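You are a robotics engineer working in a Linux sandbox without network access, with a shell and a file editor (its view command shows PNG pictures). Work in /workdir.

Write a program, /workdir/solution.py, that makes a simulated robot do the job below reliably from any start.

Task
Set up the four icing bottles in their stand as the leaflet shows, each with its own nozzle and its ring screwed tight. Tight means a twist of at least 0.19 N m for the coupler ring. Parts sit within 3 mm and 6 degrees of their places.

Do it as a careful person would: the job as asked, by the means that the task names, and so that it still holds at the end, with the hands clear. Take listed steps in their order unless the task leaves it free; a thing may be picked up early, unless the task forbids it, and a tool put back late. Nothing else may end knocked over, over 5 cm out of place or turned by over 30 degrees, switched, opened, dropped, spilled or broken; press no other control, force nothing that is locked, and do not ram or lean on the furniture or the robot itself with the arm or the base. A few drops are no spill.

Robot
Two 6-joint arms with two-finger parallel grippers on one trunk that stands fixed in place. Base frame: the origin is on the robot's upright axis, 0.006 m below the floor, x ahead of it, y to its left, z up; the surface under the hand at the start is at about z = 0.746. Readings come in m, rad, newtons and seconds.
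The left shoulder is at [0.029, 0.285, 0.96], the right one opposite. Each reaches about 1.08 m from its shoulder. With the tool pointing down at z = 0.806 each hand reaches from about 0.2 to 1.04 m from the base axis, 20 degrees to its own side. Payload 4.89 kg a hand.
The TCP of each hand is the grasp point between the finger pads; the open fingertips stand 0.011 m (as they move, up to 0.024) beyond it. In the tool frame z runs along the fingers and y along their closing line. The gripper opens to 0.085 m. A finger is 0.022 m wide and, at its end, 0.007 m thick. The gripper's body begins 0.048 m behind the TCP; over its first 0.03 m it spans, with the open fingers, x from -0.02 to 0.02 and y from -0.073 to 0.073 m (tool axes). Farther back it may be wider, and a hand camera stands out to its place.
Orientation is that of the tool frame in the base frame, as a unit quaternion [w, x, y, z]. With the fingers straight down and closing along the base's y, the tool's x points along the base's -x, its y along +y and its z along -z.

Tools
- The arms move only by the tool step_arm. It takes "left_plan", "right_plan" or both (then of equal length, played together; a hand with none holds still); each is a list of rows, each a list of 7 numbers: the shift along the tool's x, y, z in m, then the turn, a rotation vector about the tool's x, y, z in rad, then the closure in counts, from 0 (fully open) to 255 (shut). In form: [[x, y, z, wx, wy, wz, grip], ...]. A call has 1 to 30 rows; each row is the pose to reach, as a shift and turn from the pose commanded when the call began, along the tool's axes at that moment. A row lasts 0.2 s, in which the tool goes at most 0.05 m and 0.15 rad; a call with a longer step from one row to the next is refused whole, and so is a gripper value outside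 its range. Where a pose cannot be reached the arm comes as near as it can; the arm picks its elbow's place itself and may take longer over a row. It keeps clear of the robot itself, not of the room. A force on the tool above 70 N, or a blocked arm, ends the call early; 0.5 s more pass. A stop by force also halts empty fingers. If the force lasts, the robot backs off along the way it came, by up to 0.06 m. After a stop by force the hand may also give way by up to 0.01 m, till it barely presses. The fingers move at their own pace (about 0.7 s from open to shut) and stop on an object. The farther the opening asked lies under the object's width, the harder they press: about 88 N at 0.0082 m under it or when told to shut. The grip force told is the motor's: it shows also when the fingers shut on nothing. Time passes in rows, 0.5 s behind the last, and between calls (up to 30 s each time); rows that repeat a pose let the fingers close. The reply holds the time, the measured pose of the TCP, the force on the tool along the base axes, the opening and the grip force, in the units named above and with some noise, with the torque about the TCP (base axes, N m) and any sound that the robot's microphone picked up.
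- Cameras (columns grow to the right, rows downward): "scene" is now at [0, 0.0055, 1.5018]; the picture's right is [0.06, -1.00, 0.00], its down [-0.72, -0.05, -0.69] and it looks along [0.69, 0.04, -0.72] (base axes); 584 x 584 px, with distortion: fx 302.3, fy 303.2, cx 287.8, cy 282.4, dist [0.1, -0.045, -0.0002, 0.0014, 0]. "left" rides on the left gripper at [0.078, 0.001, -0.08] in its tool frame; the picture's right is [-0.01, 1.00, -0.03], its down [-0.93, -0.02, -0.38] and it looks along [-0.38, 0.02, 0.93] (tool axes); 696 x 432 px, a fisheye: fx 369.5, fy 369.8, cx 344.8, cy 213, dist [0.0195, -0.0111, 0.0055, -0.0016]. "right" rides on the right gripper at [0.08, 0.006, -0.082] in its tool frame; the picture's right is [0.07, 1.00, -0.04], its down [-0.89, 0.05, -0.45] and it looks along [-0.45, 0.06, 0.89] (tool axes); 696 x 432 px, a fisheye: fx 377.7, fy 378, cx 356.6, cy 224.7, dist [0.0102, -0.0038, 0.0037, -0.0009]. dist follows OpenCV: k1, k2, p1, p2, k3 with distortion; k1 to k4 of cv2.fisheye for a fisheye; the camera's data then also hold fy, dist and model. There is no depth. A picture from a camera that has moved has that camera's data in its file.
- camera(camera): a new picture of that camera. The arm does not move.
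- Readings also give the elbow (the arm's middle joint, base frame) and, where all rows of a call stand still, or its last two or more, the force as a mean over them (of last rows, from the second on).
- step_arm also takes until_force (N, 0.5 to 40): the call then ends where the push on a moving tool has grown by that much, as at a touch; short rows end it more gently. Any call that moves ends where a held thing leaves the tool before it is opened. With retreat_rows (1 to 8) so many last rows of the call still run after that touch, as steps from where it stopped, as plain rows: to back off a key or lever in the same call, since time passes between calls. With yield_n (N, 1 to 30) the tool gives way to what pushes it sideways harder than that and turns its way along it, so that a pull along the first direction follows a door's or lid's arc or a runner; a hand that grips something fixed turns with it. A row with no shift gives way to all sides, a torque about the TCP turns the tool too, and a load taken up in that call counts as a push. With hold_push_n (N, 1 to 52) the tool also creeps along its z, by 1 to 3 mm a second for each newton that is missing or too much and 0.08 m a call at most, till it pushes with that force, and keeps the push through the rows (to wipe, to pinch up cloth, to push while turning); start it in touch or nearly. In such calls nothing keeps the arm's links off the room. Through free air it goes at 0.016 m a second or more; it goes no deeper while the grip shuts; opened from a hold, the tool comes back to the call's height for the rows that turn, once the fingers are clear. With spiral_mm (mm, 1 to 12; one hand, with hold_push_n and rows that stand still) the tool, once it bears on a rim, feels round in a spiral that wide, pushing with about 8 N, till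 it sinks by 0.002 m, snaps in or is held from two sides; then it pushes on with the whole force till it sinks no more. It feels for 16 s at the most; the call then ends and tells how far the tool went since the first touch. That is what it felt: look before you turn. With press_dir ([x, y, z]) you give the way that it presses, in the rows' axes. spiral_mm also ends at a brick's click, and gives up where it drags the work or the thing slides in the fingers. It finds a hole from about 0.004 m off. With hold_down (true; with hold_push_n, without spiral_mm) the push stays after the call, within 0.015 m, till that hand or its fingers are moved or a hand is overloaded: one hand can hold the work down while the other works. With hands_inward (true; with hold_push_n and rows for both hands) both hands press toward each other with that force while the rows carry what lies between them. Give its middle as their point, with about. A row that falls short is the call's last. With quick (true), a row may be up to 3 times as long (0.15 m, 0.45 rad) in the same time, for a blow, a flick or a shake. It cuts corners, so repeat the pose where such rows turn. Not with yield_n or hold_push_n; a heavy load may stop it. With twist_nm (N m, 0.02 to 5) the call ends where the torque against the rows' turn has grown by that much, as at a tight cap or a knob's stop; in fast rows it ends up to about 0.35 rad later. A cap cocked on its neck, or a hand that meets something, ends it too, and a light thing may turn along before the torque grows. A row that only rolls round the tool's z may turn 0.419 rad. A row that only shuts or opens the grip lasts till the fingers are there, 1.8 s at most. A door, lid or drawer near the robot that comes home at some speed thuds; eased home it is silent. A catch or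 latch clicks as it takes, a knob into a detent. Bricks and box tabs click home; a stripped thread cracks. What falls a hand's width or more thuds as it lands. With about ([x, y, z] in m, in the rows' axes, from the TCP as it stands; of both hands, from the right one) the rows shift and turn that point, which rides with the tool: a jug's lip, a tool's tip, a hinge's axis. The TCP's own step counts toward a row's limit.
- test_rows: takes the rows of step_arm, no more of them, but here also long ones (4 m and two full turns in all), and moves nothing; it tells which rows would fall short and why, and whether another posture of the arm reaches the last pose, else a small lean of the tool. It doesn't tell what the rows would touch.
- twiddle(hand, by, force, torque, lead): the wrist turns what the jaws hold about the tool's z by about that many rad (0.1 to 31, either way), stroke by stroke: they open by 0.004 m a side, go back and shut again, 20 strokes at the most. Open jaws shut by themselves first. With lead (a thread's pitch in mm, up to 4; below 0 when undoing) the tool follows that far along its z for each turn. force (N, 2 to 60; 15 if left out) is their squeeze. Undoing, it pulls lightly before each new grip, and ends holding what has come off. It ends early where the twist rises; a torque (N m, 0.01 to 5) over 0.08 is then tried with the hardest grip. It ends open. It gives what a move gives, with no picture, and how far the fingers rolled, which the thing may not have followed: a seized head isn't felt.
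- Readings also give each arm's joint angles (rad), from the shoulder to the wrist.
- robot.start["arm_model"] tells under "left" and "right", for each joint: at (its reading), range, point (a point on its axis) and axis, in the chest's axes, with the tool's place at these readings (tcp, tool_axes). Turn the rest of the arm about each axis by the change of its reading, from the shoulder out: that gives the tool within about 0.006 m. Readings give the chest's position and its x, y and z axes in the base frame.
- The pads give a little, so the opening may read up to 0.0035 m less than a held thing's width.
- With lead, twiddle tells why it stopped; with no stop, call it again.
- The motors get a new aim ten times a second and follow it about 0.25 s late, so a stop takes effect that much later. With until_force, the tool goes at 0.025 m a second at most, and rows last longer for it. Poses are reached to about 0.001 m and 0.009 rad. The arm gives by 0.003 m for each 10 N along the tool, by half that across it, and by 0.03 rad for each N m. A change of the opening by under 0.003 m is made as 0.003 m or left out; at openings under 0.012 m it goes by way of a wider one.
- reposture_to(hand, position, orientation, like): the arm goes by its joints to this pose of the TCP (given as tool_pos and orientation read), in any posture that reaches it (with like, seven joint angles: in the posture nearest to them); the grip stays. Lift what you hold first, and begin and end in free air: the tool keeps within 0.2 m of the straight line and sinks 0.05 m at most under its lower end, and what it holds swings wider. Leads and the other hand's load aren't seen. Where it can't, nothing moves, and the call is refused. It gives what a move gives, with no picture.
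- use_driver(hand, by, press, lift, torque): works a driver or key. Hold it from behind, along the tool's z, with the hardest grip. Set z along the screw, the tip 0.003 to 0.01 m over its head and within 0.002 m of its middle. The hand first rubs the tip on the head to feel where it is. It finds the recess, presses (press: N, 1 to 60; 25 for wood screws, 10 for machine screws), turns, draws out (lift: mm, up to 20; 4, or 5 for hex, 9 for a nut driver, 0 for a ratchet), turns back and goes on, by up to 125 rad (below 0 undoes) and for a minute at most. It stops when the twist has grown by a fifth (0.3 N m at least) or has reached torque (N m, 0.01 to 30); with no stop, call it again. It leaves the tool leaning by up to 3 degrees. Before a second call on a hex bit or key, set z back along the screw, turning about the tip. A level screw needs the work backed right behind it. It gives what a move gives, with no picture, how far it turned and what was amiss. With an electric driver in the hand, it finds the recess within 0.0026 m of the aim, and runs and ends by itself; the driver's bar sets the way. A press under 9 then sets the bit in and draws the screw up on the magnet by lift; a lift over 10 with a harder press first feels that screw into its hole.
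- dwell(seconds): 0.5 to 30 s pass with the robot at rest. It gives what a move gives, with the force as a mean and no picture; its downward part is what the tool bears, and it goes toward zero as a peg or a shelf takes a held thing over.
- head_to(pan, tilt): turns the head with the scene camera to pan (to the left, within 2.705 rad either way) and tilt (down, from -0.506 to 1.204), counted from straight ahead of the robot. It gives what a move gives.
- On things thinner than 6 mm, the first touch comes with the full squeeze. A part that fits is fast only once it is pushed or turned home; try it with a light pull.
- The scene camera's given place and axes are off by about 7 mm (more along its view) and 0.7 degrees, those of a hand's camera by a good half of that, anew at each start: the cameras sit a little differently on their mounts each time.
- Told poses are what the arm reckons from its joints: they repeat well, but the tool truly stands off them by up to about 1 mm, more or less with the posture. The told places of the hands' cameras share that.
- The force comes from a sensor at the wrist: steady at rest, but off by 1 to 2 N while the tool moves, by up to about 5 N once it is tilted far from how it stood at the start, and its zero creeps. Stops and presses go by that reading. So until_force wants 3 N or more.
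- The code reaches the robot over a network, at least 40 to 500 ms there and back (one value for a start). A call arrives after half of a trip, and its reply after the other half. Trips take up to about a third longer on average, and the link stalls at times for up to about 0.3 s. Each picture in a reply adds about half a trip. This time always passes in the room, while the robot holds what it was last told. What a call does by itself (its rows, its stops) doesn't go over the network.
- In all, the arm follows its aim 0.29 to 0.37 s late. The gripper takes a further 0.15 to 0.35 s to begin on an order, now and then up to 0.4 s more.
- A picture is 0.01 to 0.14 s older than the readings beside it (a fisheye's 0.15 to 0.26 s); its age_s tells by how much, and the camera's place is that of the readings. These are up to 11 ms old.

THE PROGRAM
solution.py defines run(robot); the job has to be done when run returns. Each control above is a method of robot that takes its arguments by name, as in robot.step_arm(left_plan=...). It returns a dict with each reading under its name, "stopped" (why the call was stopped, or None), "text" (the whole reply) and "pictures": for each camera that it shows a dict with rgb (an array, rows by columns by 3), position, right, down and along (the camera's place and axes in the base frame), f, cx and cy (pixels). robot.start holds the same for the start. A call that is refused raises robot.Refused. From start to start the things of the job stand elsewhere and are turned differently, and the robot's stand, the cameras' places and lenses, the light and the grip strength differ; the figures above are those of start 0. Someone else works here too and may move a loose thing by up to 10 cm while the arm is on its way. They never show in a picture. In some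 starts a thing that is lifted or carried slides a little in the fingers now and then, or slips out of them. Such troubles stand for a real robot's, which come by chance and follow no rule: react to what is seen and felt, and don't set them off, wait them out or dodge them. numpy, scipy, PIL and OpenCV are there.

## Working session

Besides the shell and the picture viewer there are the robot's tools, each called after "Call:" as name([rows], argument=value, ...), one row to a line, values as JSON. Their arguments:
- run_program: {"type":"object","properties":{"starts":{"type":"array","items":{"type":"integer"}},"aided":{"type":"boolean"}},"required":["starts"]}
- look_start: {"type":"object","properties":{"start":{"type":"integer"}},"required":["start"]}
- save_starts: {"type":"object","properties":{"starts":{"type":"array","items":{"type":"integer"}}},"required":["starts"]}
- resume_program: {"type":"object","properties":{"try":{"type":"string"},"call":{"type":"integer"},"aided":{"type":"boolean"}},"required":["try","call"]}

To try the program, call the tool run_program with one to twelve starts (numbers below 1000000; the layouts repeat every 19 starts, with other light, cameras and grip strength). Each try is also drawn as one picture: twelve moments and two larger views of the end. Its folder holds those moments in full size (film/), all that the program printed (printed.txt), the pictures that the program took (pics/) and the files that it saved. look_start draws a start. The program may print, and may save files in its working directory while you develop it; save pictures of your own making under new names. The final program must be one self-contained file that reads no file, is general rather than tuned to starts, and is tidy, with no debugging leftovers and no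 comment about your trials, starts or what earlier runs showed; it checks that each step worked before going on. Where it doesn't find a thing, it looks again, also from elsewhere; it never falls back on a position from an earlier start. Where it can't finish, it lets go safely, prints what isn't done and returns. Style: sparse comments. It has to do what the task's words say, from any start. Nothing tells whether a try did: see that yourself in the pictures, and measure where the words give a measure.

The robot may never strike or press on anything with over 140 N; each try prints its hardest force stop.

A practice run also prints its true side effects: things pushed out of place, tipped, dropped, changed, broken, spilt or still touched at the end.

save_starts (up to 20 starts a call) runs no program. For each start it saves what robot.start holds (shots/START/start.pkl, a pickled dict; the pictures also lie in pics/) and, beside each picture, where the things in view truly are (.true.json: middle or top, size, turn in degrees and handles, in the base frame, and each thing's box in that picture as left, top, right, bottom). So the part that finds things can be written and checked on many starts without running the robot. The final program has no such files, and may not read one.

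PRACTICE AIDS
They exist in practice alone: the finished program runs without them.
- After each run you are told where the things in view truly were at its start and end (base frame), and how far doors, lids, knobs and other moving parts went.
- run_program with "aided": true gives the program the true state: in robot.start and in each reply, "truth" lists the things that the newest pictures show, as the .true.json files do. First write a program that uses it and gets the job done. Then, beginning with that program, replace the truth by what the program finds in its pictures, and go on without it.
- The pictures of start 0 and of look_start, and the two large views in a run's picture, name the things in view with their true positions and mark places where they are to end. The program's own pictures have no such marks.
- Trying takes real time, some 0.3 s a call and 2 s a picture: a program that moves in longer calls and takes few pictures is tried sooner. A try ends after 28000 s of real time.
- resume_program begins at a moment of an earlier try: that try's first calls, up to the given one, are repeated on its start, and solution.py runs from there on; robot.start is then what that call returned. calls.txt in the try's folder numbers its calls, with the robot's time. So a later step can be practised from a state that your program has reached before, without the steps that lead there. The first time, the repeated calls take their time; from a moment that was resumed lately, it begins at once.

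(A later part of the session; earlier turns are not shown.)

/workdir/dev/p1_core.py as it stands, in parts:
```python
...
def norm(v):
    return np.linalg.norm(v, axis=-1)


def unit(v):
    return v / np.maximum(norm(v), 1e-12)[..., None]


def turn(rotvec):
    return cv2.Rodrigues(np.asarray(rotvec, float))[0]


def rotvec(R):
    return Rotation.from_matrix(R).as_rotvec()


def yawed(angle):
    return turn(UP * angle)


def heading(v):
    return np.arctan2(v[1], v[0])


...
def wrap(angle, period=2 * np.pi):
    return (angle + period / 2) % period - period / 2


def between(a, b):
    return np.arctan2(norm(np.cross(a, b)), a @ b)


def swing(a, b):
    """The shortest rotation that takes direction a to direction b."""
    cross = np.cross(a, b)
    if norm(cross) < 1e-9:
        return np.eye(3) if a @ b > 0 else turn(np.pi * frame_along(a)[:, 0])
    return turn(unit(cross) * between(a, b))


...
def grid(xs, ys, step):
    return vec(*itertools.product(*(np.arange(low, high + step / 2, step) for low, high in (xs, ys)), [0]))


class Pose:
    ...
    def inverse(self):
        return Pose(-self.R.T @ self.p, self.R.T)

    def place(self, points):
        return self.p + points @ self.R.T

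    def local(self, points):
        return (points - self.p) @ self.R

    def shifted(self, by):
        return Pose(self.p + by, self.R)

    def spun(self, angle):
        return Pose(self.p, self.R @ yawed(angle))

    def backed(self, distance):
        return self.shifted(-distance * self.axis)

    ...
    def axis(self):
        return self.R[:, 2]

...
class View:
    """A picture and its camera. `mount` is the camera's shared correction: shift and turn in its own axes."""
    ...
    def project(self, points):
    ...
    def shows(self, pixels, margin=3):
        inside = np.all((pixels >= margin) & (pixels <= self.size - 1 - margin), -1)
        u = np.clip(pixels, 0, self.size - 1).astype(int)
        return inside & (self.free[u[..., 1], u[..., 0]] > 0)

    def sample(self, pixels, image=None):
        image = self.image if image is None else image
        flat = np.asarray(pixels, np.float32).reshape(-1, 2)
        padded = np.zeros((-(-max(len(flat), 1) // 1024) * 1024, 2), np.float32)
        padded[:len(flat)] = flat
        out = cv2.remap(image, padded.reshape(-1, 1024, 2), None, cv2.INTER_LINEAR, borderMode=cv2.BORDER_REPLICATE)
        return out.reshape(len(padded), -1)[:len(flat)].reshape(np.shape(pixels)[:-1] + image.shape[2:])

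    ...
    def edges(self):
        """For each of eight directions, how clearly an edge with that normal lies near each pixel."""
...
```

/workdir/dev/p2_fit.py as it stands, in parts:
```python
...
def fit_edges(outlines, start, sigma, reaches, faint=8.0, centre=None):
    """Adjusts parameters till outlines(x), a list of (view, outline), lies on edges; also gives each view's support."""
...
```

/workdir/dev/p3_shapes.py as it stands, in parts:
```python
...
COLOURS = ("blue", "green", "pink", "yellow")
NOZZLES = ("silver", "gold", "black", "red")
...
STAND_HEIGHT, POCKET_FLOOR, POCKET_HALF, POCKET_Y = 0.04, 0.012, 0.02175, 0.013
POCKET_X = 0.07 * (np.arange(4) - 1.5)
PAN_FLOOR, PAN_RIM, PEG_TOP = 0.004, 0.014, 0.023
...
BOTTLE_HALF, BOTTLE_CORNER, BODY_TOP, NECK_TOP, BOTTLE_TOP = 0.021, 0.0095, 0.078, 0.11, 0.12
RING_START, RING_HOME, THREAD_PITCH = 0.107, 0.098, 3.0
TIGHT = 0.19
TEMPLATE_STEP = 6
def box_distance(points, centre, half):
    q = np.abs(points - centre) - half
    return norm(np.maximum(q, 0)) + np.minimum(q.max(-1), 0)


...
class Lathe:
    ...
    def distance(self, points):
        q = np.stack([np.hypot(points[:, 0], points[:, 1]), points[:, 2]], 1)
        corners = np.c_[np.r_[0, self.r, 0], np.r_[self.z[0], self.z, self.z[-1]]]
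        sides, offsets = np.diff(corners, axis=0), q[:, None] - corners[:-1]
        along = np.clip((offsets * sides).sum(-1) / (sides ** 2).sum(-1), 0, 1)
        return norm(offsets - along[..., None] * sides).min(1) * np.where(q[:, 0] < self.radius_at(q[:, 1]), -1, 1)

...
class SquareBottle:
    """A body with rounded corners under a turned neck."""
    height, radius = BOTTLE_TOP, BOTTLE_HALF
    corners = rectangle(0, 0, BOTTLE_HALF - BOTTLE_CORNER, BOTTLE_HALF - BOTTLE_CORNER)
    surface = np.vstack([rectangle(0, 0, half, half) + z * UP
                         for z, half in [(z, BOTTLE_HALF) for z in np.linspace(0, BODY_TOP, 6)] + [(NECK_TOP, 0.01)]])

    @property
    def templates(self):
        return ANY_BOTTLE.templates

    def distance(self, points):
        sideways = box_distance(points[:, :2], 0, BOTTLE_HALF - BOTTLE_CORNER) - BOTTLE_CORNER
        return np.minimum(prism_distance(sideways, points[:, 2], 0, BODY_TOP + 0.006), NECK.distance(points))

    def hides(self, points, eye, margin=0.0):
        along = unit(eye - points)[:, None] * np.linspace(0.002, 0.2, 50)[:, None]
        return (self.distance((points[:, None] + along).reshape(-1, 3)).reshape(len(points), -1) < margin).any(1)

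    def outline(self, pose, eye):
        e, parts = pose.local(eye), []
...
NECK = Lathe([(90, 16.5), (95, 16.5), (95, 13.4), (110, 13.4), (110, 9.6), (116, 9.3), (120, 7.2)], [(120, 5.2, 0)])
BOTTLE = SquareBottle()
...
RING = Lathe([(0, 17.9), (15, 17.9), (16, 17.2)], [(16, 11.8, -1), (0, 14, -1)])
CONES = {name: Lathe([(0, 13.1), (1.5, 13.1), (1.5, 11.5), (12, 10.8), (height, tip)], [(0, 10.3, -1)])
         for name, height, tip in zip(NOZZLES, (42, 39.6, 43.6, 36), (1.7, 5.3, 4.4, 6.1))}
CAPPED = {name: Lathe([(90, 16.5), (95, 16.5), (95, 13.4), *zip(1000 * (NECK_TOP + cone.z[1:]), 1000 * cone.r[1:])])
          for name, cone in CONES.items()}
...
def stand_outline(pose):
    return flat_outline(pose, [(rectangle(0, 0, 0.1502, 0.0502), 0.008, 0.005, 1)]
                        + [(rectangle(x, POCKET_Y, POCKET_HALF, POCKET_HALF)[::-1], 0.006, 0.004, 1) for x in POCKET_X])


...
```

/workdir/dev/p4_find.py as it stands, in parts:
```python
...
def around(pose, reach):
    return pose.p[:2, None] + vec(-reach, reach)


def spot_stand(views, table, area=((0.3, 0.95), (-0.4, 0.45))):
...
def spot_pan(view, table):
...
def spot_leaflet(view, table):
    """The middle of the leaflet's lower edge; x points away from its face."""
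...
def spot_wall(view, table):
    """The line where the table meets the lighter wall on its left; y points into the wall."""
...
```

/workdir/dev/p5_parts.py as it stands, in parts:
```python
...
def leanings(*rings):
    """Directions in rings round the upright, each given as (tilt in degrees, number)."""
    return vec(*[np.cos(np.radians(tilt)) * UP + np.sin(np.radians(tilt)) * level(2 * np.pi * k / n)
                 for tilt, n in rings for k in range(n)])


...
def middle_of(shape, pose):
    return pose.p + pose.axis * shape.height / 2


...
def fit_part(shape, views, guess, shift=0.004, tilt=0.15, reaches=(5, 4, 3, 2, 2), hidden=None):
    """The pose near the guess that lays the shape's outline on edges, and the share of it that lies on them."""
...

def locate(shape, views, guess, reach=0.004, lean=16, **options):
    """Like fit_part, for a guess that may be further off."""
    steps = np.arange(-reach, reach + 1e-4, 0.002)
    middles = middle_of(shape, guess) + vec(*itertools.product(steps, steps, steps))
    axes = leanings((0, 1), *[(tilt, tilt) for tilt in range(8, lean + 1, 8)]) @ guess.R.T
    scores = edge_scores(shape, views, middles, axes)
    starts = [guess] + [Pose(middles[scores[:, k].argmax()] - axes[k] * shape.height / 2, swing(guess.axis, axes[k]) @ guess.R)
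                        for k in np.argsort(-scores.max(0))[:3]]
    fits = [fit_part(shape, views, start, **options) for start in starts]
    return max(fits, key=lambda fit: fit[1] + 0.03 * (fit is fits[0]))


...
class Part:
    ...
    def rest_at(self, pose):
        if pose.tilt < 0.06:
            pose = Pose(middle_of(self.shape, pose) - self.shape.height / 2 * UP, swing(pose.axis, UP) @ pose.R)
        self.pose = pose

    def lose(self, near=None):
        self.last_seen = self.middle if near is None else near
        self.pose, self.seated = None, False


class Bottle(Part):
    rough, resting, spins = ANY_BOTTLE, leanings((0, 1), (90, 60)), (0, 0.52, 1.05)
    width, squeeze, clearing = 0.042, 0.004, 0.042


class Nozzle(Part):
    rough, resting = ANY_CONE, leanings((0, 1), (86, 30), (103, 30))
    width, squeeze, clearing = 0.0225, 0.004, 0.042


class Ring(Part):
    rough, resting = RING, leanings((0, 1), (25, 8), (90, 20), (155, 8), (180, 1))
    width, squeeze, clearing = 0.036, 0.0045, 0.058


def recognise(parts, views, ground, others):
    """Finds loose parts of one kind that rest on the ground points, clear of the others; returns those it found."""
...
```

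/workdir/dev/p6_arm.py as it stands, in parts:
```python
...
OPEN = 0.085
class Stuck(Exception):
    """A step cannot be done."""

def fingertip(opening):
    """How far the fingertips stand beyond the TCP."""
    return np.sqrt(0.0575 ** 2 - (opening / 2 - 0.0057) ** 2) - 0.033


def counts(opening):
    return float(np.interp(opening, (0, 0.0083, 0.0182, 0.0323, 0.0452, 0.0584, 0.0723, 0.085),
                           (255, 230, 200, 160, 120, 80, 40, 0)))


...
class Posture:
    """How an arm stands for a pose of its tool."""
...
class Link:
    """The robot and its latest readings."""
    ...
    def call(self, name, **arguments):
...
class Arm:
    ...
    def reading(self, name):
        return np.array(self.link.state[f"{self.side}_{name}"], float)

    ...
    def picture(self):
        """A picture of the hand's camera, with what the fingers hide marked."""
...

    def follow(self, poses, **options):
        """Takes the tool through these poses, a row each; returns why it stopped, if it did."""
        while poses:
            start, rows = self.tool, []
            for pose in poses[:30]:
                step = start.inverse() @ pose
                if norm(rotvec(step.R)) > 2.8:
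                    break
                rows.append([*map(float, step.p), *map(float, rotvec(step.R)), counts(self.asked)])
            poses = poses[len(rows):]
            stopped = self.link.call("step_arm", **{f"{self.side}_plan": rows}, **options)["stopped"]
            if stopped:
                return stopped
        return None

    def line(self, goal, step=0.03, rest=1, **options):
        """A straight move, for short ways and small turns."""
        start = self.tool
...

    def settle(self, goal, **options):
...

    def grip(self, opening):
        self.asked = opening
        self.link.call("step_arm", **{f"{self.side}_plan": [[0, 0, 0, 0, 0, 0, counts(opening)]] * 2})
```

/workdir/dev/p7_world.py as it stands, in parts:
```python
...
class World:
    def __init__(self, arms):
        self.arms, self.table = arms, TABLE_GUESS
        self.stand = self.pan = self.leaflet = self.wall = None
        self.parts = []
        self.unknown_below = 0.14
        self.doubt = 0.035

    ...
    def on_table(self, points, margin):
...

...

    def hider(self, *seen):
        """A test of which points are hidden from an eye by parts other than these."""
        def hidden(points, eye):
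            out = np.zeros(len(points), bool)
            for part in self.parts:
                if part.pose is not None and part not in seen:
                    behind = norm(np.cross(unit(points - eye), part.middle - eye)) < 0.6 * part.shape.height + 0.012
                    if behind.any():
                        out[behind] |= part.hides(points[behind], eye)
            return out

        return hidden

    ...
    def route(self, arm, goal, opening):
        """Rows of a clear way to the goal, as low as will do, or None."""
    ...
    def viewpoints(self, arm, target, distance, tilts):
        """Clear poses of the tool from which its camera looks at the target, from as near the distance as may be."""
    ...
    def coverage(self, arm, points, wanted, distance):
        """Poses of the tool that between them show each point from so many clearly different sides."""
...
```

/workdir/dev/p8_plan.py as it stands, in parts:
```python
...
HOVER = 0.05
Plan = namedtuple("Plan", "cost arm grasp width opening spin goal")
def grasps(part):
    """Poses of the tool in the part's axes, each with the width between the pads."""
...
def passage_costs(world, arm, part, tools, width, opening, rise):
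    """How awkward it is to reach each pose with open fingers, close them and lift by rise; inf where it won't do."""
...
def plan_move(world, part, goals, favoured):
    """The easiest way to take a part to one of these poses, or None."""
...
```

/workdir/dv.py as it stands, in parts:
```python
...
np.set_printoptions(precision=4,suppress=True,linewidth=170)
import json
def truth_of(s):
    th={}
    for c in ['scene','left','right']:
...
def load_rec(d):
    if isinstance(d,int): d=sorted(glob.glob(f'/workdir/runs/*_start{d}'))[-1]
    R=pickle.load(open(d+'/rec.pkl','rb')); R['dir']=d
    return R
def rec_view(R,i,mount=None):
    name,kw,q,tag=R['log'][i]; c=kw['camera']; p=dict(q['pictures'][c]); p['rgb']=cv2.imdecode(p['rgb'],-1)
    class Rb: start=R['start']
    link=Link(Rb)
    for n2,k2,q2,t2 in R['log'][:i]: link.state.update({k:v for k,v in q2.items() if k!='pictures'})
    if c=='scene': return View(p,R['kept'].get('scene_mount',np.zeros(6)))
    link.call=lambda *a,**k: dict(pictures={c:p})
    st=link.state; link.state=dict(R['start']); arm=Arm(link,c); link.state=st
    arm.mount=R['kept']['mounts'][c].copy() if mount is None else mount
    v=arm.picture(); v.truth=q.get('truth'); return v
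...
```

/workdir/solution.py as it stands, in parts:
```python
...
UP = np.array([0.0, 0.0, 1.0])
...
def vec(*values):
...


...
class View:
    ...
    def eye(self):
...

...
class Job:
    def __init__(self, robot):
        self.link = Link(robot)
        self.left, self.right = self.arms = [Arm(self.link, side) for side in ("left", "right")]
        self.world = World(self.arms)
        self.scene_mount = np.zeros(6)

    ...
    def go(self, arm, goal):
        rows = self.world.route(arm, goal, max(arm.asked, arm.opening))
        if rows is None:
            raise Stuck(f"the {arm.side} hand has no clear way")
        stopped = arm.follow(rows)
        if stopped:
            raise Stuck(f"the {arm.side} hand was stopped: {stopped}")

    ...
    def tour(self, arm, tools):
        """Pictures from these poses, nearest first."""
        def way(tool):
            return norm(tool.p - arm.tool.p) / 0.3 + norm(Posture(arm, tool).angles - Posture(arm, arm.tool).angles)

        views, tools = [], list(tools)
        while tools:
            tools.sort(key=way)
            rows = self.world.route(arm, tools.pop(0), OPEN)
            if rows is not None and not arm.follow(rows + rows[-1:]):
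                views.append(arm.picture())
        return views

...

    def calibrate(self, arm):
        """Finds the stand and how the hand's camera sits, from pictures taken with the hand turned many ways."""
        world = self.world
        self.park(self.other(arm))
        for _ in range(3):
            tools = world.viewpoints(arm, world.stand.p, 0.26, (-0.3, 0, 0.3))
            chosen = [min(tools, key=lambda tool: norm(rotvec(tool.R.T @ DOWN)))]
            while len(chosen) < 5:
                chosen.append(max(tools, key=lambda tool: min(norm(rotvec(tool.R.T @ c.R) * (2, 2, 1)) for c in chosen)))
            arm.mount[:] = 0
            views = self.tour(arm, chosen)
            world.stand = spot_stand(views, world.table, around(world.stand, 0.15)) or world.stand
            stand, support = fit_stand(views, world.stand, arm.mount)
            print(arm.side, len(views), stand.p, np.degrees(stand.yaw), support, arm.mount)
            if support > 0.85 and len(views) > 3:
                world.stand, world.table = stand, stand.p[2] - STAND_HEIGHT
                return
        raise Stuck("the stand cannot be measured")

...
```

```bash
cd /workdir && cat > dev/p9_job.py <<'E'


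# Moving about and looking

def fit_level(outline_of, views, guess, sigma, reaches, mount=None, hidden=None):
    """A level pattern's pose, and the share of its outline found in each view; may also correct a camera's mount."""
    def outlines(x):
        if mount is not None:
            mount[:] = x[4:]
        *outline, used = outline_of(Pose(x[:3], yawed(x[3])))
        return [(view, (*outline, used & ~covered)) for view, covered in zip(views, covers)]

    points = outline_of(guess)[0]
    covers = [hidden(points, view.eye) if hidden else np.zeros(len(points), bool) for view in views]
    start = [*guess.p, guess.yaw]
    if mount is not None:
        start, sigma = start + [0] * 6, [*sigma] + [0.003] * 3 + [0.007] * 3
    x, support = fit_edges(outlines, start, sigma, reaches)
    return Pose(x[:3], yawed(x[3])), support[:, 0] / np.maximum(support[:, 1], 15)


class Surveyor:
    def __init__(self, robot):
        self.link = Link(robot)
        self.left, self.right = self.arms = [Arm(self.link, side) for side in ("left", "right")]
        self.world = World(self.arms)
        self.scene = View(self.link.state["pictures"]["scene"], np.zeros(6))

    def other(self, arm):
        return self.left if arm is self.right else self.right

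    def go(self, arm, goal):
        rows = self.world.route(arm, goal, max(arm.asked, arm.opening))
        if rows is None:
            raise Stuck(f"the {arm.side} hand has no clear way")
        stopped = arm.follow(rows)
        if stopped:
            raise Stuck(f"the {arm.side} hand was stopped: {stopped}")

    def park(self, arm):
        rest = self.world.rest(arm)
        if norm(arm.tool.p - rest.p) > 0.03:
            self.go(arm, rest)

    def tour(self, arm, tools):
        """Pictures from these poses, nearest first."""
        def way(tool):
            return norm(tool.p - arm.tool.p) / 0.3 + norm(Posture(arm, tool).angles - Posture(arm, arm.tool).angles)

        views, tools = [], list(tools)
        while tools:
            tools.sort(key=way)
            rows = self.world.route(arm, tools.pop(0), max(arm.asked, arm.opening))
            if rows is not None and not arm.follow(rows + rows[-1:]):
                if arm.asked < OPEN:
                    arm.grip(OPEN)
                views.append(arm.picture())
        return views

    def circle(self, arm, target, distance, count):
        """Pictures of one place, with the hand turned as many ways as it can be."""
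        self.park(self.other(arm))
        tools = self.world.viewpoints(arm, target, distance, (-0.3, 0, 0.3))
        chosen = sorted(tools, key=lambda tool: norm(rotvec(tool.R.T @ arm.tool.R)))[:1]
        while 0 < len(chosen) < count:
            chosen.append(max(tools, key=lambda tool: min(norm(rotvec(tool.R.T @ c.R) * (2, 2, 1)) for c in chosen)))
        return self.tour(arm, chosen)

    def read_scene(self):
        world = self.world
        world.wall = spot_wall(self.scene, world.table) or world.wall
        world.leaflet = spot_leaflet(self.scene, world.table) or world.leaflet
        world.pan = spot_pan(self.scene, world.table) or world.pan

    def look_around(self):
        world = self.world
        for pan in (0.0, 0.3, -0.3, None):
            self.read_scene()
            world.stand = spot_stand([self.scene], world.table)
            if all((world.wall, world.leaflet, world.pan, world.stand)):
                return
            if pan is not None:
                self.link.call("head_to", pan=pan, tilt=0.85)
                self.scene = View(self.link.call("camera", camera="scene")["pictures"]["scene"], self.scene.mount)
        raise Stuck("the stand, the nozzle pan and the leaflet are not all in sight")

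    def calibrate(self, arm):
        """Measures the empty stand, and with it the table's height and how the hand's camera sits and sees white."""
        world = self.world
        for _ in range(4):
            arm.mount[:] = 0
            views = self.circle(arm, world.stand.p, 0.26, 5)
            world.stand = spot_stand(views, world.table, around(world.stand, 0.15)) or world.stand
            for pockets in (0, 1, -1) if len(views) > 3 else ():
                guess = world.stand.shifted(pockets * POCKET_PITCH * world.stand.R[:, 0])
                stand, support = fit_level(stand_outline, views, guess, (0.01, 0.01, 0.01, 0.03),
                                           (12, 12, 8, 5, 3, 2, 2), arm.mount)
                log("calibrate", arm.side, stand.p, np.degrees(stand.yaw), support)
                if support.mean() > 0.87 and support.min() > 0.6:
                    world.stand, world.table = stand, stand.p[2] - STAND_HEIGHT
                    plain = [view.project(stand.place(grid((-0.14, 0.14), (-0.017, -0.017), 0.02))) for view in views]
                    arm.white = np.median(np.vstack([v.sample(p)[v.shows(p)] for v, p in zip(views, plain)]), 0)
                    return
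        raise Stuck("the stand cannot be measured")

    def correct_scene(self):
        def outlines(x):
            self.scene.mount[:] = x
            return [(self.scene, stand_outline(self.world.stand))]

        _, support = fit_edges(outlines, np.zeros(6), [0.006, 0.006, 0.01] + [0.012] * 3, (10, 8, 6, 4, 3, 2, 2))
        if support[0, 0] > 0.85 * support[0, 1]:
            self.world.doubt = 0.02
        else:
            self.scene.mount[:] = 0
        self.read_scene()

    def find_stand(self, arm):
        """Looks for the stand again, and takes what is seated in it along."""
        world = self.world
        views = self.circle(arm, world.stand.p, 0.33, 3)
        fits = [fit_level(stand_outline, views, guess, (0.01, 0.01, 0.0005, 0.03), (12, 8, 5, 3, 2))
                for guess in (world.stand, spot_stand(views, world.table, around(world.stand, 0.15))) if guess and views]
        if fits:
            world.move_stand(max(fits, key=lambda fit: fit[1].mean())[0])

    def survey(self, frame, xs, ys, kinds, wanted=3.5):
        """Looks over a patch of the table for the loose parts of these kinds."""
        world = self.world
        area = frame.place(grid(xs, ys, 0.03))
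        area = area[world.on_table(area, 0.06) & (area[:, 0] > 0.25)]
        if not len(area):
            return
        area[:, 2] = world.table + (0.06 if Bottle in kinds else 0.015)
        arm = self.left if area[:, 1].mean() > world.stand.p[1] else self.right
        self.park(self.other(arm))
        views = self.tour(arm, world.coverage(arm, area, wanted, 0.3 if Bottle in kinds else 0.26))
        if not views:
            return
        pan, support = fit_level(mat_outline, views, world.pan, (0.02, 0.02, 0.0001, 0.1), (16, 12, 8, 5, 3, 2))
        if np.median(support) > 0.7:
            world.pan = pan
        ground = world.ground(frame.place(grid(np.add(xs, (-0.03, 0.03)), np.add(ys, (-0.03, 0.03)), 0.003)))
        certain = [part for part in world.parts if part.seated]
        for kind in kinds:
            loose = [part for part in world.parts if isinstance(part, kind) and not part.seated]
            if loose:
                certain += recognise(loose, views, ground, certain)
        log("survey", len(views), "views; pan %.2f" % np.median(support), *[f"\n   {p} {p.middle} {np.degrees(p.pose.tilt):.0f}" for p in certain if not p.seated])

    def search(self, part):
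        """Looks for a missing part where it was last, then further round, then over the whole table."""
        world = self.world
        near = world.pan.p if part.last_seen is None else part.last_seen
        patches = sorted(world.wall.place(grid((-0.25, 0.15), (-1.02, -0.22), 0.4)), key=lambda p: norm(p - near))
        for middle, reach in [(near, 0.11), (near, 0.22)] * (part.last_seen is not None) + [(p, 0.2) for p in patches]:
            self.survey(Pose(middle, world.wall.R), (-reach, reach), (-reach, reach),
                        (Bottle,) if isinstance(part, Bottle) else (Ring, Nozzle))
            if part.pose is not None:
                return
        raise Missing(f"{part} is nowhere to be seen")

    def get_bearings(self):
        world = self.world
        self.look_around()
        self.calibrate(self.right)
        self.correct_scene()
        self.survey(world.pan, (-0.17, 0.13), (-0.23, 0.16), (Ring, Nozzle), 4)
        self.calibrate(self.left)
        self.survey(world.wall, (-0.36, 0.21), (-0.48, -0.12), (Bottle,), 2.5)
        for part in world.parts:
            if part.pose is None:
                with suppress(Missing):
                    self.search(part)
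        world.unknown_below = 0.0


# The job

class Job(Surveyor):
    def __init__(self, robot):
        super().__init__(robot)
        self.bottles = [Bottle(colour, BOTTLE) for colour in COLOURS]
        self.nozzles = [Nozzle(metal, CONES[metal]) for metal in NOZZLES]
        self.rings = [Ring("white", RING) for _ in COLOURS]
        self.world.parts = self.bottles + self.nozzles + self.rings
        self.tight = [False] * 4
        self.busy = self.left

    def seat_of(self, part):
        k = self.world.parts.index(part) % 4
        if isinstance(part, Bottle):
            return self.world.stand @ Pose([POCKET_X[k], POCKET_Y, POCKET_FLOOR - STAND_HEIGHT], np.eye(3))
        return self.bottles[k].pose @ Pose((NECK_TOP if isinstance(part, Nozzle) else RING_START) * UP, np.eye(3))

    def measure_seat(self, part, views):
        """Measures what the part goes into or onto; tells whether it is where it was thought to be."""
        world, k = self.world, self.world.parts.index(part) % 4
        if isinstance(part, Bottle):
            stand, support = fit_level(stand_outline, views, world.stand, (0.002, 0.002, 0.0002, 0.005), (6, 4, 3, 2),
                                       hidden=world.hider())
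            log("stand", (stand.p - world.stand.p) * 1e3, support)
            if support.mean() > 0.6:
                world.move_stand(stand)
            return support.mean() > 0.6
        bottle, nozzle = self.bottles[k], self.nozzles[k]
        shape, own = (NECK, (bottle,)) if part is nozzle else (CAPPED[nozzle.tint], (bottle, nozzle))
        pose, support = fit_part(shape, views, bottle.pose, vec(0.002, 0.002, 0.0001), 0.002, (8, 6, 4, 3, 2), world.hider(*own))
        log("neck", (pose.p - bottle.pose.p) * 1e3, support)
        if support > 0.4:
            shift = pose.place(NECK_TOP * UP) - bottle.pose.place(NECK_TOP * UP)
            for piece in world.parts[k::4]:
                if piece.seated:
                    piece.pose = piece.pose.shifted(shift)
        return support > 0.4

    def confirm(self, arm, part):
        """Looks at a part just before taking it, since it may have been moved."""
        upright = part.pose.tilt < 0.01
        pose, support = locate(part.shape, [arm.picture()], part.pose, vec(0.002, 0.002, 0), 0 if upright else 8,
                               shift=vec(0.003, 0.003, 0.0001), tilt=0.005 if upright else 0.03,
                               hidden=self.world.hider(part))
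        log("confirm", (middle_of(part.shape, pose) - part.middle) * 1e3, np.degrees(between(pose.axis, part.pose.axis)), support)
        if support > 0.5:
            part.rest_at(pose)
        elif part.last_seen is None or norm(part.last_seen - part.middle) > 0.002:
            part.lose()
            raise Stuck(f"{part} is no longer where it was")

    def pick(self, part, plan):
        arm = self.busy = plan.arm
        self.park(self.other(arm))
        part.pose = part.pose.spun(plan.spin)
        arm.asked = plan.opening
        self.go(arm, (part.pose @ plan.grasp).backed(HOVER))
        self.confirm(arm, part)
        tool = part.pose @ plan.grasp
        blocked = arm.line(tool.backed(0.03), until_force=5) or arm.line(tool, until_force=5)
        log("descended", tool.local(arm.tool.p) * 1e3, blocked, arm.reading("force"))
        if norm(arm.tool.p - tool.p) < 0.003:
            if not blocked:
                arm.settle(tool, until_force=5)
            arm.grip(plan.width - part.squeeze)
            log("gripped", arm.opening, arm.reading("finger_force"), arm.reading("force"))
            if arm.gripping and arm.opening < plan.width + 0.004:
                arm.load, arm.held = part, plan.grasp.inverse()
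                arm.line(tool.shifted(0.03 * UP), 0.012)
                return
            arm.grip(plan.opening)
        arm.line(tool.backed(HOVER), 0.015)
        part.failed_grasps.append(tool.R)
        part.lose()
        raise Stuck(f"the fingers did not get {part}")

    def aim(self, arm, goal):
        """The pose of the tool that puts its load at the goal."""
        now = arm.tool @ arm.held
        R = swing(now.axis, goal.axis) if between(now.axis, goal.axis) > 0.03 else np.eye(3)
        if isinstance(arm.load, Bottle) and goal.tilt < 0.1:
            R = yawed(wrap(goal.yaw - heading(R @ arm.tool.R[:, 1]), np.pi / 2)) @ R
        return Pose(goal.p, R @ now.R) @ arm.held.inverse()

    def carry(self, arm, goal):
        """Takes the load over the goal and sees how it lies in the fingers; returns that picture."""
        part = arm.load
        above = goal.shifted(part.clearing * UP) @ arm.held.inverse()
        if between(above.place(arm.camera.p) - above.p, UP) < 0.45:
            above = above.shifted(-0.03 * unit(above.R[:, 0] * (1, 1, 0)))
        self.go(arm, above)
        view = arm.picture()
        pose, support = locate(part.shape, [view], view.tool @ arm.held, vec(0.006, 0.006, 0.006), 16, shift=0.001, tilt=0.1)
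        held = view.tool.inverse() @ pose
        log("in hand", (held.p - arm.held.p) * 1e3, np.degrees(between(held.axis, arm.held.axis)), support)
        if support > 0.45:
            arm.held = held
        part.pose = view.tool @ arm.held
        return view

    def lower(self, arm, goal, entry):
        """Lowers the load till it bears on something, and returns how far over the goal that is."""
        tool = self.aim(arm, goal)
        ready = tool.shifted((entry + 0.008) * UP)
        if not (arm.line(ready, until_force=5) or arm.settle(ready, until_force=5)):
            arm.line(tool.shifted(-0.006 * UP), 0.004, until_force=4)
        log("lowered", (arm.tool.p - tool.p) * 1e3, arm.reading("force"))
        return arm.tool.p[2] - tool.p[2]

    def release(self, arm):
        arm.load.pose, arm.load = arm.tool @ arm.held, None
        arm.grip(arm.opening + 0.012)
        arm.line(arm.tool.backed(HOVER + 0.01), 0.015, rest=2)

    def set_down(self, arm, goal):
        part = arm.load
        self.carry(arm, goal)
        self.lower(arm, goal, 0.01)
        self.release(arm)
        self.inspect(arm, part, goal)

    def inspect(self, arm, part, guess):
        """Measures a part from several sides."""
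        views = self.circle(arm, middle_of(part.shape, guess), 0.22, 3)
        pose, support = locate(part.shape, views, guess, vec(0.014, 0.014, 0.014), 32, hidden=self.world.hider(part))
        log("inspect", (pose.p - guess.p) * 1e3, np.degrees(pose.tilt), support)
        if support < 0.5:
            part.lose(guess.p)
            raise Stuck(f"{part} is not where it was let go")
        part.rest_at(pose)
        return views

    def sits(self, part, pose):
        seat = self.seat_of(part)
        log("sits", (pose.p - seat.p) * 1e3, np.degrees(between(pose.axis, seat.axis)))
        return norm(pose.p - seat.p) < 0.0025 and between(pose.axis, seat.axis) < np.radians(5)

    def check_seated(self, arm, part):
        part.pose, view = self.seat_of(part), arm.picture()
        self.measure_seat(part, [view])
        pose, support = fit_part(part.shape, [view], self.seat_of(part), vec(0.003, 0.003, 0.0002), 0.05, (8, 6, 4, 3, 2),
                                 self.world.hider(part))
        log("seated?", support)
        if support > 0.5 and self.sits(part, pose):
            part.pose = self.seat_of(part)
        else:
            self.measure_seat(part, self.inspect(arm, part, self.seat_of(part).shifted(0.005 * UP)))
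            if not self.sits(part, part.pose):
                raise Stuck(f"{part} does not sit in its place")
        part.seated = True

    def insert(self, arm, goal):
        part = arm.load
        if not self.measure_seat(part, [self.carry(arm, goal)]):
            self.find_stand(self.other(arm))
            self.park(self.other(arm))
            self.measure_seat(part, [self.carry(arm, Pose(self.seat_of(part).p, goal.R))])
        if self.lower(arm, self.seat_of(part), part.entry) > 0.0035:
            arm.feel_in()
        self.release(arm)
        self.check_seated(arm, part)

    def try_seating(self, part):
        world, seat = self.world, self.seat_of(part)
        if part.pose is None:
            self.search(part)
        step = 90 if isinstance(part, Bottle) else 15
        plan = plan_move(world, part, [seat.spun(a) for a in np.radians(np.arange(0, 360, step))], self.busy)
        direct = plan is not None
        plan = plan or plan_relay(world, part, self.busy)
        if plan is None:
            part.lose()
            raise Stuck(f"neither hand can get at {part}")
        log("PLAN", part, direct, plan.arm.side, "cost %.1f beta %.0f open %.3f tilt %.0f" % (plan.cost, np.degrees(np.arctan2(-plan.grasp.axis[0], -plan.grasp.axis[2])), plan.opening, np.degrees(part.pose.tilt)))
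        self.pick(part, plan)
        (self.insert if direct else self.set_down)(plan.arm, plan.goal)

    def put_aside(self):
        """Sets down whatever a hand still holds."""
        for arm in self.arms:
            if arm.load:
                with suppress(Stuck):
                    self.carry(arm, plan_landing(self.world, arm))
            if arm.load:
                with suppress(Stuck):
                    arm.line(arm.tool.shifted((self.world.table - arm.tool.p[2]) * UP), until_force=4)
                    part = arm.load
                    self.release(arm)
                    part.lose()

    def seat(self, part):
        for _ in range(8):
            try:
                self.try_seating(part)
            except Missing:
                raise
            except Stuck as trouble:
                print(f"Trying again: {trouble}.")
                self.put_aside()
            if part.seated:
                return
        raise Stuck(f"{part} could not be put in its place")

    def screw(self, arm):
        """Turns the ring between the fingers home; tells whether it then bears the twist."""
        rolled = 0.0
        for _ in range(5):
            reply = self.link.call("twiddle", hand=arm.side, by=max(22 - rolled, 4.0), force=15, torque=TWIST, lead=THREAD_PITCH)
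            rolled += abs(reply.get("fingers rolled", 0))
            log("twiddle", rolled, reply["stopped"], arm.tool.p, arm.reading("force"))
            if reply["stopped"] or rolled > 28:
                break
        arm.grip(Ring.width - 0.008)
        before, start = arm.reading("torque")[2], arm.tool
        arm.follow([start.spun(0.012 * k) for k in range(1, 31)], twist_nm=TWIST - 0.02)
        twist = arm.reading("torque")[2] - before
        log("twist", twist, rotvec(start.R.T @ arm.tool.R), arm.opening, arm.reading("force"))
        gripping = arm.gripping
        arm.grip(Ring.width + 0.014)
        return gripping and twist > TIGHT + 0.03

    def tighten(self, ring):
        plan = plan_turning(self.world, ring, self.busy)
        if plan is None:
            raise Stuck("neither hand can turn the ring")
        arm = self.busy = plan.arm
        self.park(self.other(arm))
        arm.asked = plan.opening
        self.go(arm, (ring.pose.spun(plan.spin) @ plan.grasp).backed(HOVER + 0.01))
        self.measure_seat(ring, [arm.picture()])
        tool = ring.pose.spun(plan.spin) @ plan.grasp
        held = not (arm.line(tool, until_force=5) or arm.settle(tool)) and self.screw(arm)
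        arm.line(arm.tool.backed(HOVER + 0.02), 0.015, rest=2)
        ring.pose = home = self.seat_of(ring).shifted((RING_HOME - RING_START) * UP)
        view = arm.picture()
        self.measure_seat(ring, [view])
        pose, support = locate(RING, [view], ring.pose, vec(0, 0, 0.01), 0, shift=vec(0.0001, 0.0001, 0.005), tilt=0.03,
                               hidden=self.world.hider(ring))
        log("home?", (pose.p - ring.pose.p) * 1e3, np.degrees(pose.tilt), support)
        return held and support > 0.45 and abs(pose.p[2] - home.p[2]) < 0.003

    def work(self):
        self.get_bearings()
        for part in self.bottles + self.nozzles:
            self.seat(part)
        for k, ring in enumerate(self.rings):
            self.seat(ring)
            self.tight[k] = self.tighten(ring)

    def finish(self):
        if self.world.unknown_below == 0:
            self.put_aside()
            for arm in (self.busy, self.other(self.busy)):
                with suppress(Stuck):
                    self.park(arm)
        undone = [f"{part} is not in its place" for part in self.bottles + self.nozzles if not part.seated]
        undone += [f"the ring of {bottle} is not tight" for bottle, tight in zip(self.bottles, self.tight) if not tight]
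        print("Not done: " + "; ".join(undone) + "." if undone else "All four bottles are set up.")


def run(robot):
    job = Job(robot)
    try:
        job.work()
    except Stuck as trouble:
        print(f"Stopping: {trouble}.")
    finally:
        job.finish()
E
cat >> dev/p8_plan.py <<'E'


def landings(world, part, tilts):
    """Poses in which the part may be set down on the bare table."""
    turns = [yawed(a) @ turn([0, np.radians(tilt), 0]) for tilt in tilts for a in np.radians(np.arange(0, 360, 30))]
    return [Pose(spot - (part.shape.surface @ R[2]).min() * UP, R) for spot in world.free_spots(part) for R in turns]


def plan_relay(world, part, favoured):
    """A move to the bare table, upright if it can be, for a part that cannot go straight to its place."""
    return (plan_move(world, part, landings(world, part, (0,)), favoured)
            or plan_move(world, part, landings(world, part, (part.lying,)), favoured))


def plan_landing(world, arm):
    goals = landings(world, arm.load, (0, arm.load.lying))
    costs = passage_costs(world, arm, arm.load, [goal @ arm.held.inverse() for goal in goals],
                          arm.opening, arm.opening + 0.012, arm.load.clearing)
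    if not np.isfinite(costs).any():
        raise Stuck(f"there is no room for {arm.load}")
    return goals[(costs + [goal.tilt for goal in goals]).argmin()]


def plan_turning(world, ring, favoured):
    """The easiest way to take a seated ring from straight above."""
    grasp, width = next(grasps(ring))
    spins, plans = np.radians(np.arange(0, 360, 15)), []
    for arm in world.arms:
        tools = [ring.pose.spun(spin) @ grasp for spin in spins]
        costs = passage_costs(world, arm, ring, tools, width, width + 0.013, HOVER + 0.02) + (arm is not favoured)
        costs += [0.2 * norm(rotvec(arm.tool.R.T @ tool.R)) for tool in tools]
        plans.append(Plan(costs.min(), arm, grasp, width, width + 0.013, spins[costs.argmin()], None))
    best = min(plans, key=lambda plan: plan.cost)
    return best if np.isfinite(best.cost) else None
E
python3 - <<'E'
def sub(p,*pairs):
    s=open(p).read()
    for a,b in pairs:
        assert a in s,(p,a); s=s.replace(a,b)
    open(p,'w').write(s)
open('ed.py','w').write('''def sub(p,*pairs):
    import glob
    p=glob.glob('/workdir/dev/'+p+'_*.py')[0] if '.' not in p else p
    s=open(p).read()
    for a,b in pairs:
        assert s.count(a)==1,(p,s.count(a),a); s=s.replace(a,b)
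    open(p,'w').write(s)
''')
sub('dev/p5_parts.py',
('reach=0.004, lean=16,','reach=(0.004, 0.004, 0.004), lean=16,'),
('''    steps = np.arange(-reach, reach + 1e-4, 0.002)
    middles = middle_of(shape, guess) + vec(*itertools.product(steps, steps, steps))''','''    middles = middle_of(shape, guess) + vec(*itertools.product(*(np.arange(-r, r + 1e-4, 0.002) for r in reach)))'''),
('width, squeeze, clearing = 0.042, 0.004, 0.042','width, squeeze, entry, clearing, lying = 0.042, 0.004, 0.028, 0.046, 90'),
('width, squeeze, clearing = 0.0225, 0.004, 0.042','width, squeeze, entry, clearing, lying = 0.0225, 0.004, 0.01, 0.042, 102'),
('width, squeeze, clearing = 0.036, 0.0045, 0.058','width, squeeze, entry, clearing, lying = 0.036, 0.0045, 0.045, 0.062, 90'))
sub('dev/p3_shapes.py',('POCKET_X = 0.07 *','POCKET_PITCH = 0.07\nPOCKET_X = POCKET_PITCH *'),('TIGHT = 0.19','TIGHT, TWIST = 0.19, 0.26'))
sub('dev/p6_arm.py',('''def fingertip(''','''class Missing(Stuck):
    """A part cannot be found."""


def fingertip('''),
('''    @property
    def camera(self):''','''    @property
    def gripping(self):
        return self.opening > self.asked + 0.0012 and self.reading("finger_force") > 5

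    @property
    def camera(self):'''),
('''            if stopped:
                return stopped
''','''            self.check_load()
            if stopped:
                return stopped
'''),
('''    def follow(self''','''    def check_load(self):
        if self.load and not self.gripping:
            part, self.load = self.load, None
            part.lose(self.tool.p)
            raise Stuck(f"{part} slipped out of the fingers")

    def follow(self'''),
('''    def grip(self, opening):''','''    def feel_in(self):
        """Presses the load down and feels round till it sinks."""
        rows = [[0, 0, 0, 0, 0, 0, counts(self.asked)]] * 3
        self.link.call("step_arm", **{f"{self.side}_plan": rows}, hold_push_n=6, spiral_mm=4,
                       press_dir=[float(c) for c in -self.tool.R[2]])
        log("feel", self.link.state["stopped"], self.tool.p, self.link.state["text"].split("head pan")[-1])
        self.check_load()

    def grip(self, opening):'''))
sub('dev/p7_world.py',('''    def hider(self, *seen):
        """A test of which points are hidden from an eye by parts other than these."""
        def hidden(points, eye):
            out = np.zeros(len(points), bool)
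''','''    def free_spots(self, part):
        """A few places on the bare table with room round them, near the middle between the arms."""
        spots = grid((0.42, 0.8), (-0.35, 0.35), 0.02) + self.table * UP
        round_about = np.vstack([r * leanings((90, 12)) for r in (0.02, 0.045, 0.07)]) + 0.01 * UP
        room = self.distance((spots[:, None] + round_about).reshape(-1, 3), (part,)).reshape(len(spots), -1).min(1)
        spots, found = spots[(room > 0.009) & self.plain(spots)], []
        while len(spots) and len(found) < 4:
            found.append(spots[(norm(spots[:, :2] - (0.55, 0)) + 0.5 * norm(spots - part.middle)).argmin()])
            spots = spots[norm(spots - found[-1]) > 0.1]
        return found

    def plain(self, spots):
        """Where the head's first picture shows no edge of anything nearby."""
        pixels = self.scene.project(spots[:, None] + grid((-0.03, 0.03), (-0.03, 0.03), 0.01))
        return self.scene.sample(pixels, self.scene.edges.max(-1)).max(1) < 0.5

    def move_stand(self, stand):
        change = stand @ self.stand.inverse()
        for part in self.parts:
            if part.seated:
                part.pose = change @ part.pose
        self.stand = stand

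    def hider(self, *seen):
        """A test of which points are hidden from an eye by the stand or by parts other than these."""
        def hidden(points, eye):
            out = box_distance(self.stand.local(points), (0, 0, -0.021), (0.15, 0.05, 0.02)) < 0
'''),('self.stand = self.pan = self.leaflet = self.wall = None','self.scene = self.stand = self.pan = self.leaflet = self.wall = None'))
s=open('dev/p9_job.py').read().replace('self.scene = View(self.link.state','self.world.scene = View(self.link.state').replace('self.scene','self.world.scene')
import re
s=s.replace('(self.world.scene, world.table)','(world.scene, world.table)').replace('[self.world.scene], world.table','[world.scene], world.table').replace('self.world.scene = View(self.link.call("camera", camera="scene")["pictures"]["scene"], self.world.scene.mount)','world.scene = View(self.link.call("camera", camera="scene")["pictures"]["scene"], world.scene.mount)')
open('dev/p9_job.py','w').write(s)
E
cat > dev/z_rec.py <<'E'


# ---- dev-only recorder
import pickle, time, traceback
class Rec:
    def __init__(s, robot):
        s.r = robot; s.start = robot.start; s.Refused = robot.Refused; s.log = []; s.lines = []
    def __getattr__(s, name):
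        def f(**kw):
            try:
                r = getattr(s.r, name)(**kw)
            except s.Refused as e:
                s.log.append((name, kw, dict(refused=str(e)), '')); raise
            q = dict(r)
            if 'pictures' in q:
                q['pictures'] = {k: dict(v, rgb=cv2.imencode('.png', v['rgb'])[1]) for k, v in q['pictures'].items()}
            s.log.append((name, kw, q, ''))
            return r
        return f
_run = run
_print = print
def log(*a):
    REC.lines.append('[%d] ' % len(REC.log) + ' '.join('%.3f' % x if isinstance(x, float) else str(x.round(4 if np.abs(x).max() < 1.3 else 1)) if isinstance(x, np.ndarray) else str(x) for x in a))
def print(*a):
    log('PRINT', *a); _print(*a)
_init = Job.__init__
def _keep(self, robot):
    global JOB
    JOB = self; _init(self, robot)
Job.__init__ = _keep
def run(robot):
    global REC
    np.set_printoptions(precision=4, suppress=True, linewidth=170)
    REC = Rec(robot); t0 = time.time()
    try:
        _run(REC)
    except Exception:
        print(traceback.format_exc())
    finally:
        log('cpu %.0f wall %.0f' % (time.process_time(), time.time() - t0))
        open('log.txt', 'w').write('\n'.join(REC.lines) + '\n')
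        for k in range(0, len(REC.log), 150):
            pickle.dump(REC.log[k:k + 150], open('log%02d.pkl' % (k // 150), 'wb'))
        pickle.dump(dict(start=robot.start, log=[], kept=dict(mounts={a.side: a.mount for a in JOB.arms}, whites={a.side: a.white for a in JOB.arms})), open('rec.pkl', 'wb'))
E
python3 - <<'E'
from ed import sub
sub('dv.py',("R['dir']=d\n","R['dir']=d\n    for f in sorted(glob.glob(d+'/log??.pkl')): R['log']+=pickle.load(open(f,'rb'))\n"),('import json\n','import json\nlog=print\n'))
E
export OMP_NUM_THREADS=1; (python3 t6.py 0 & python3 t6.py 1; wait)
```

```text
2 pan [-4.  3.]>[-1.  0.] 0.0>0.4 0.81 12 [1.8 1.4] 8 10 14
4 pan [-2.  8.]>[0. 0.] 2.0>0.5 0.88 12 [1.9 0.4] 8 11 20
38 pan [-0. -5.]>[ 1. -1.] -1.0>0.2 0.82 12 [1.8 0. ] 9 12 20
39 pan [-1.  3.]>[0. 1.] 1.0>0.3 0.86 12 [1.6 0.5] 10 12 26
41 pan [-1.  2.]>[-0.  1.] 0.0>0.4 0.86 12 [1.6 1.8] 10 11 14
43 pan [-3.  0.]>[0. 0.] 1.0>0.4 0.88 12 [1.1 0.2] 9 10 31
44 pan [-8.  5.]>[-13.   3.] 0.0>-0.7 0.65 12 [2.5 1.4] 9 12 18
45 pan [0. 1.]>[-0.  0.] 0.0>-0.1 0.87 12 [1.5 0.6] 10 13 16
46 pan [-1.  6.]>[-1. -0.] 1.0>-0.1 0.80 12 [1.4 0.1] 10 11 18
47 pan [-8.  4.]>[-13.   1.] 1.0>0.3 0.71 12 [1.2 1.3] 10 13 21
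48 pan [-3.  1.]>[-0.  1.] 1.0>-0.1 0.78 12 [1.3 1.1] 11 14 15
49 pan [-6. -3.]>[-0. -2.] 0.0>-0.5 0.82 12 [2.7 2.1] 9 11 22
51 pan [-0. -0.]>[-1. -1.] 2.0>-0.7 0.78 12 [1.7 0.7] 8 8 19
53 pan [-4.  2.]>[-0.  0.] -1.0>0.1 0.84 12 [2.1 0.4] 11 14 18
55 pan [2. 3.]>[ 1. -0.] 1.0>-0.2 0.89 12 [  2.7 116.3] 8 10 24Traceback (most recent call last):
  File "/workdir/t6.py", line 10, in <module>
    m=np.zeros(6); fit_stand(rec_views(R,tag,m),stand,m); K['mounts'][h]=m
                   ^^^^^^^^^
NameError: name 'fit_stand' is not defined. Did you mean: 'spot_stand'?
```

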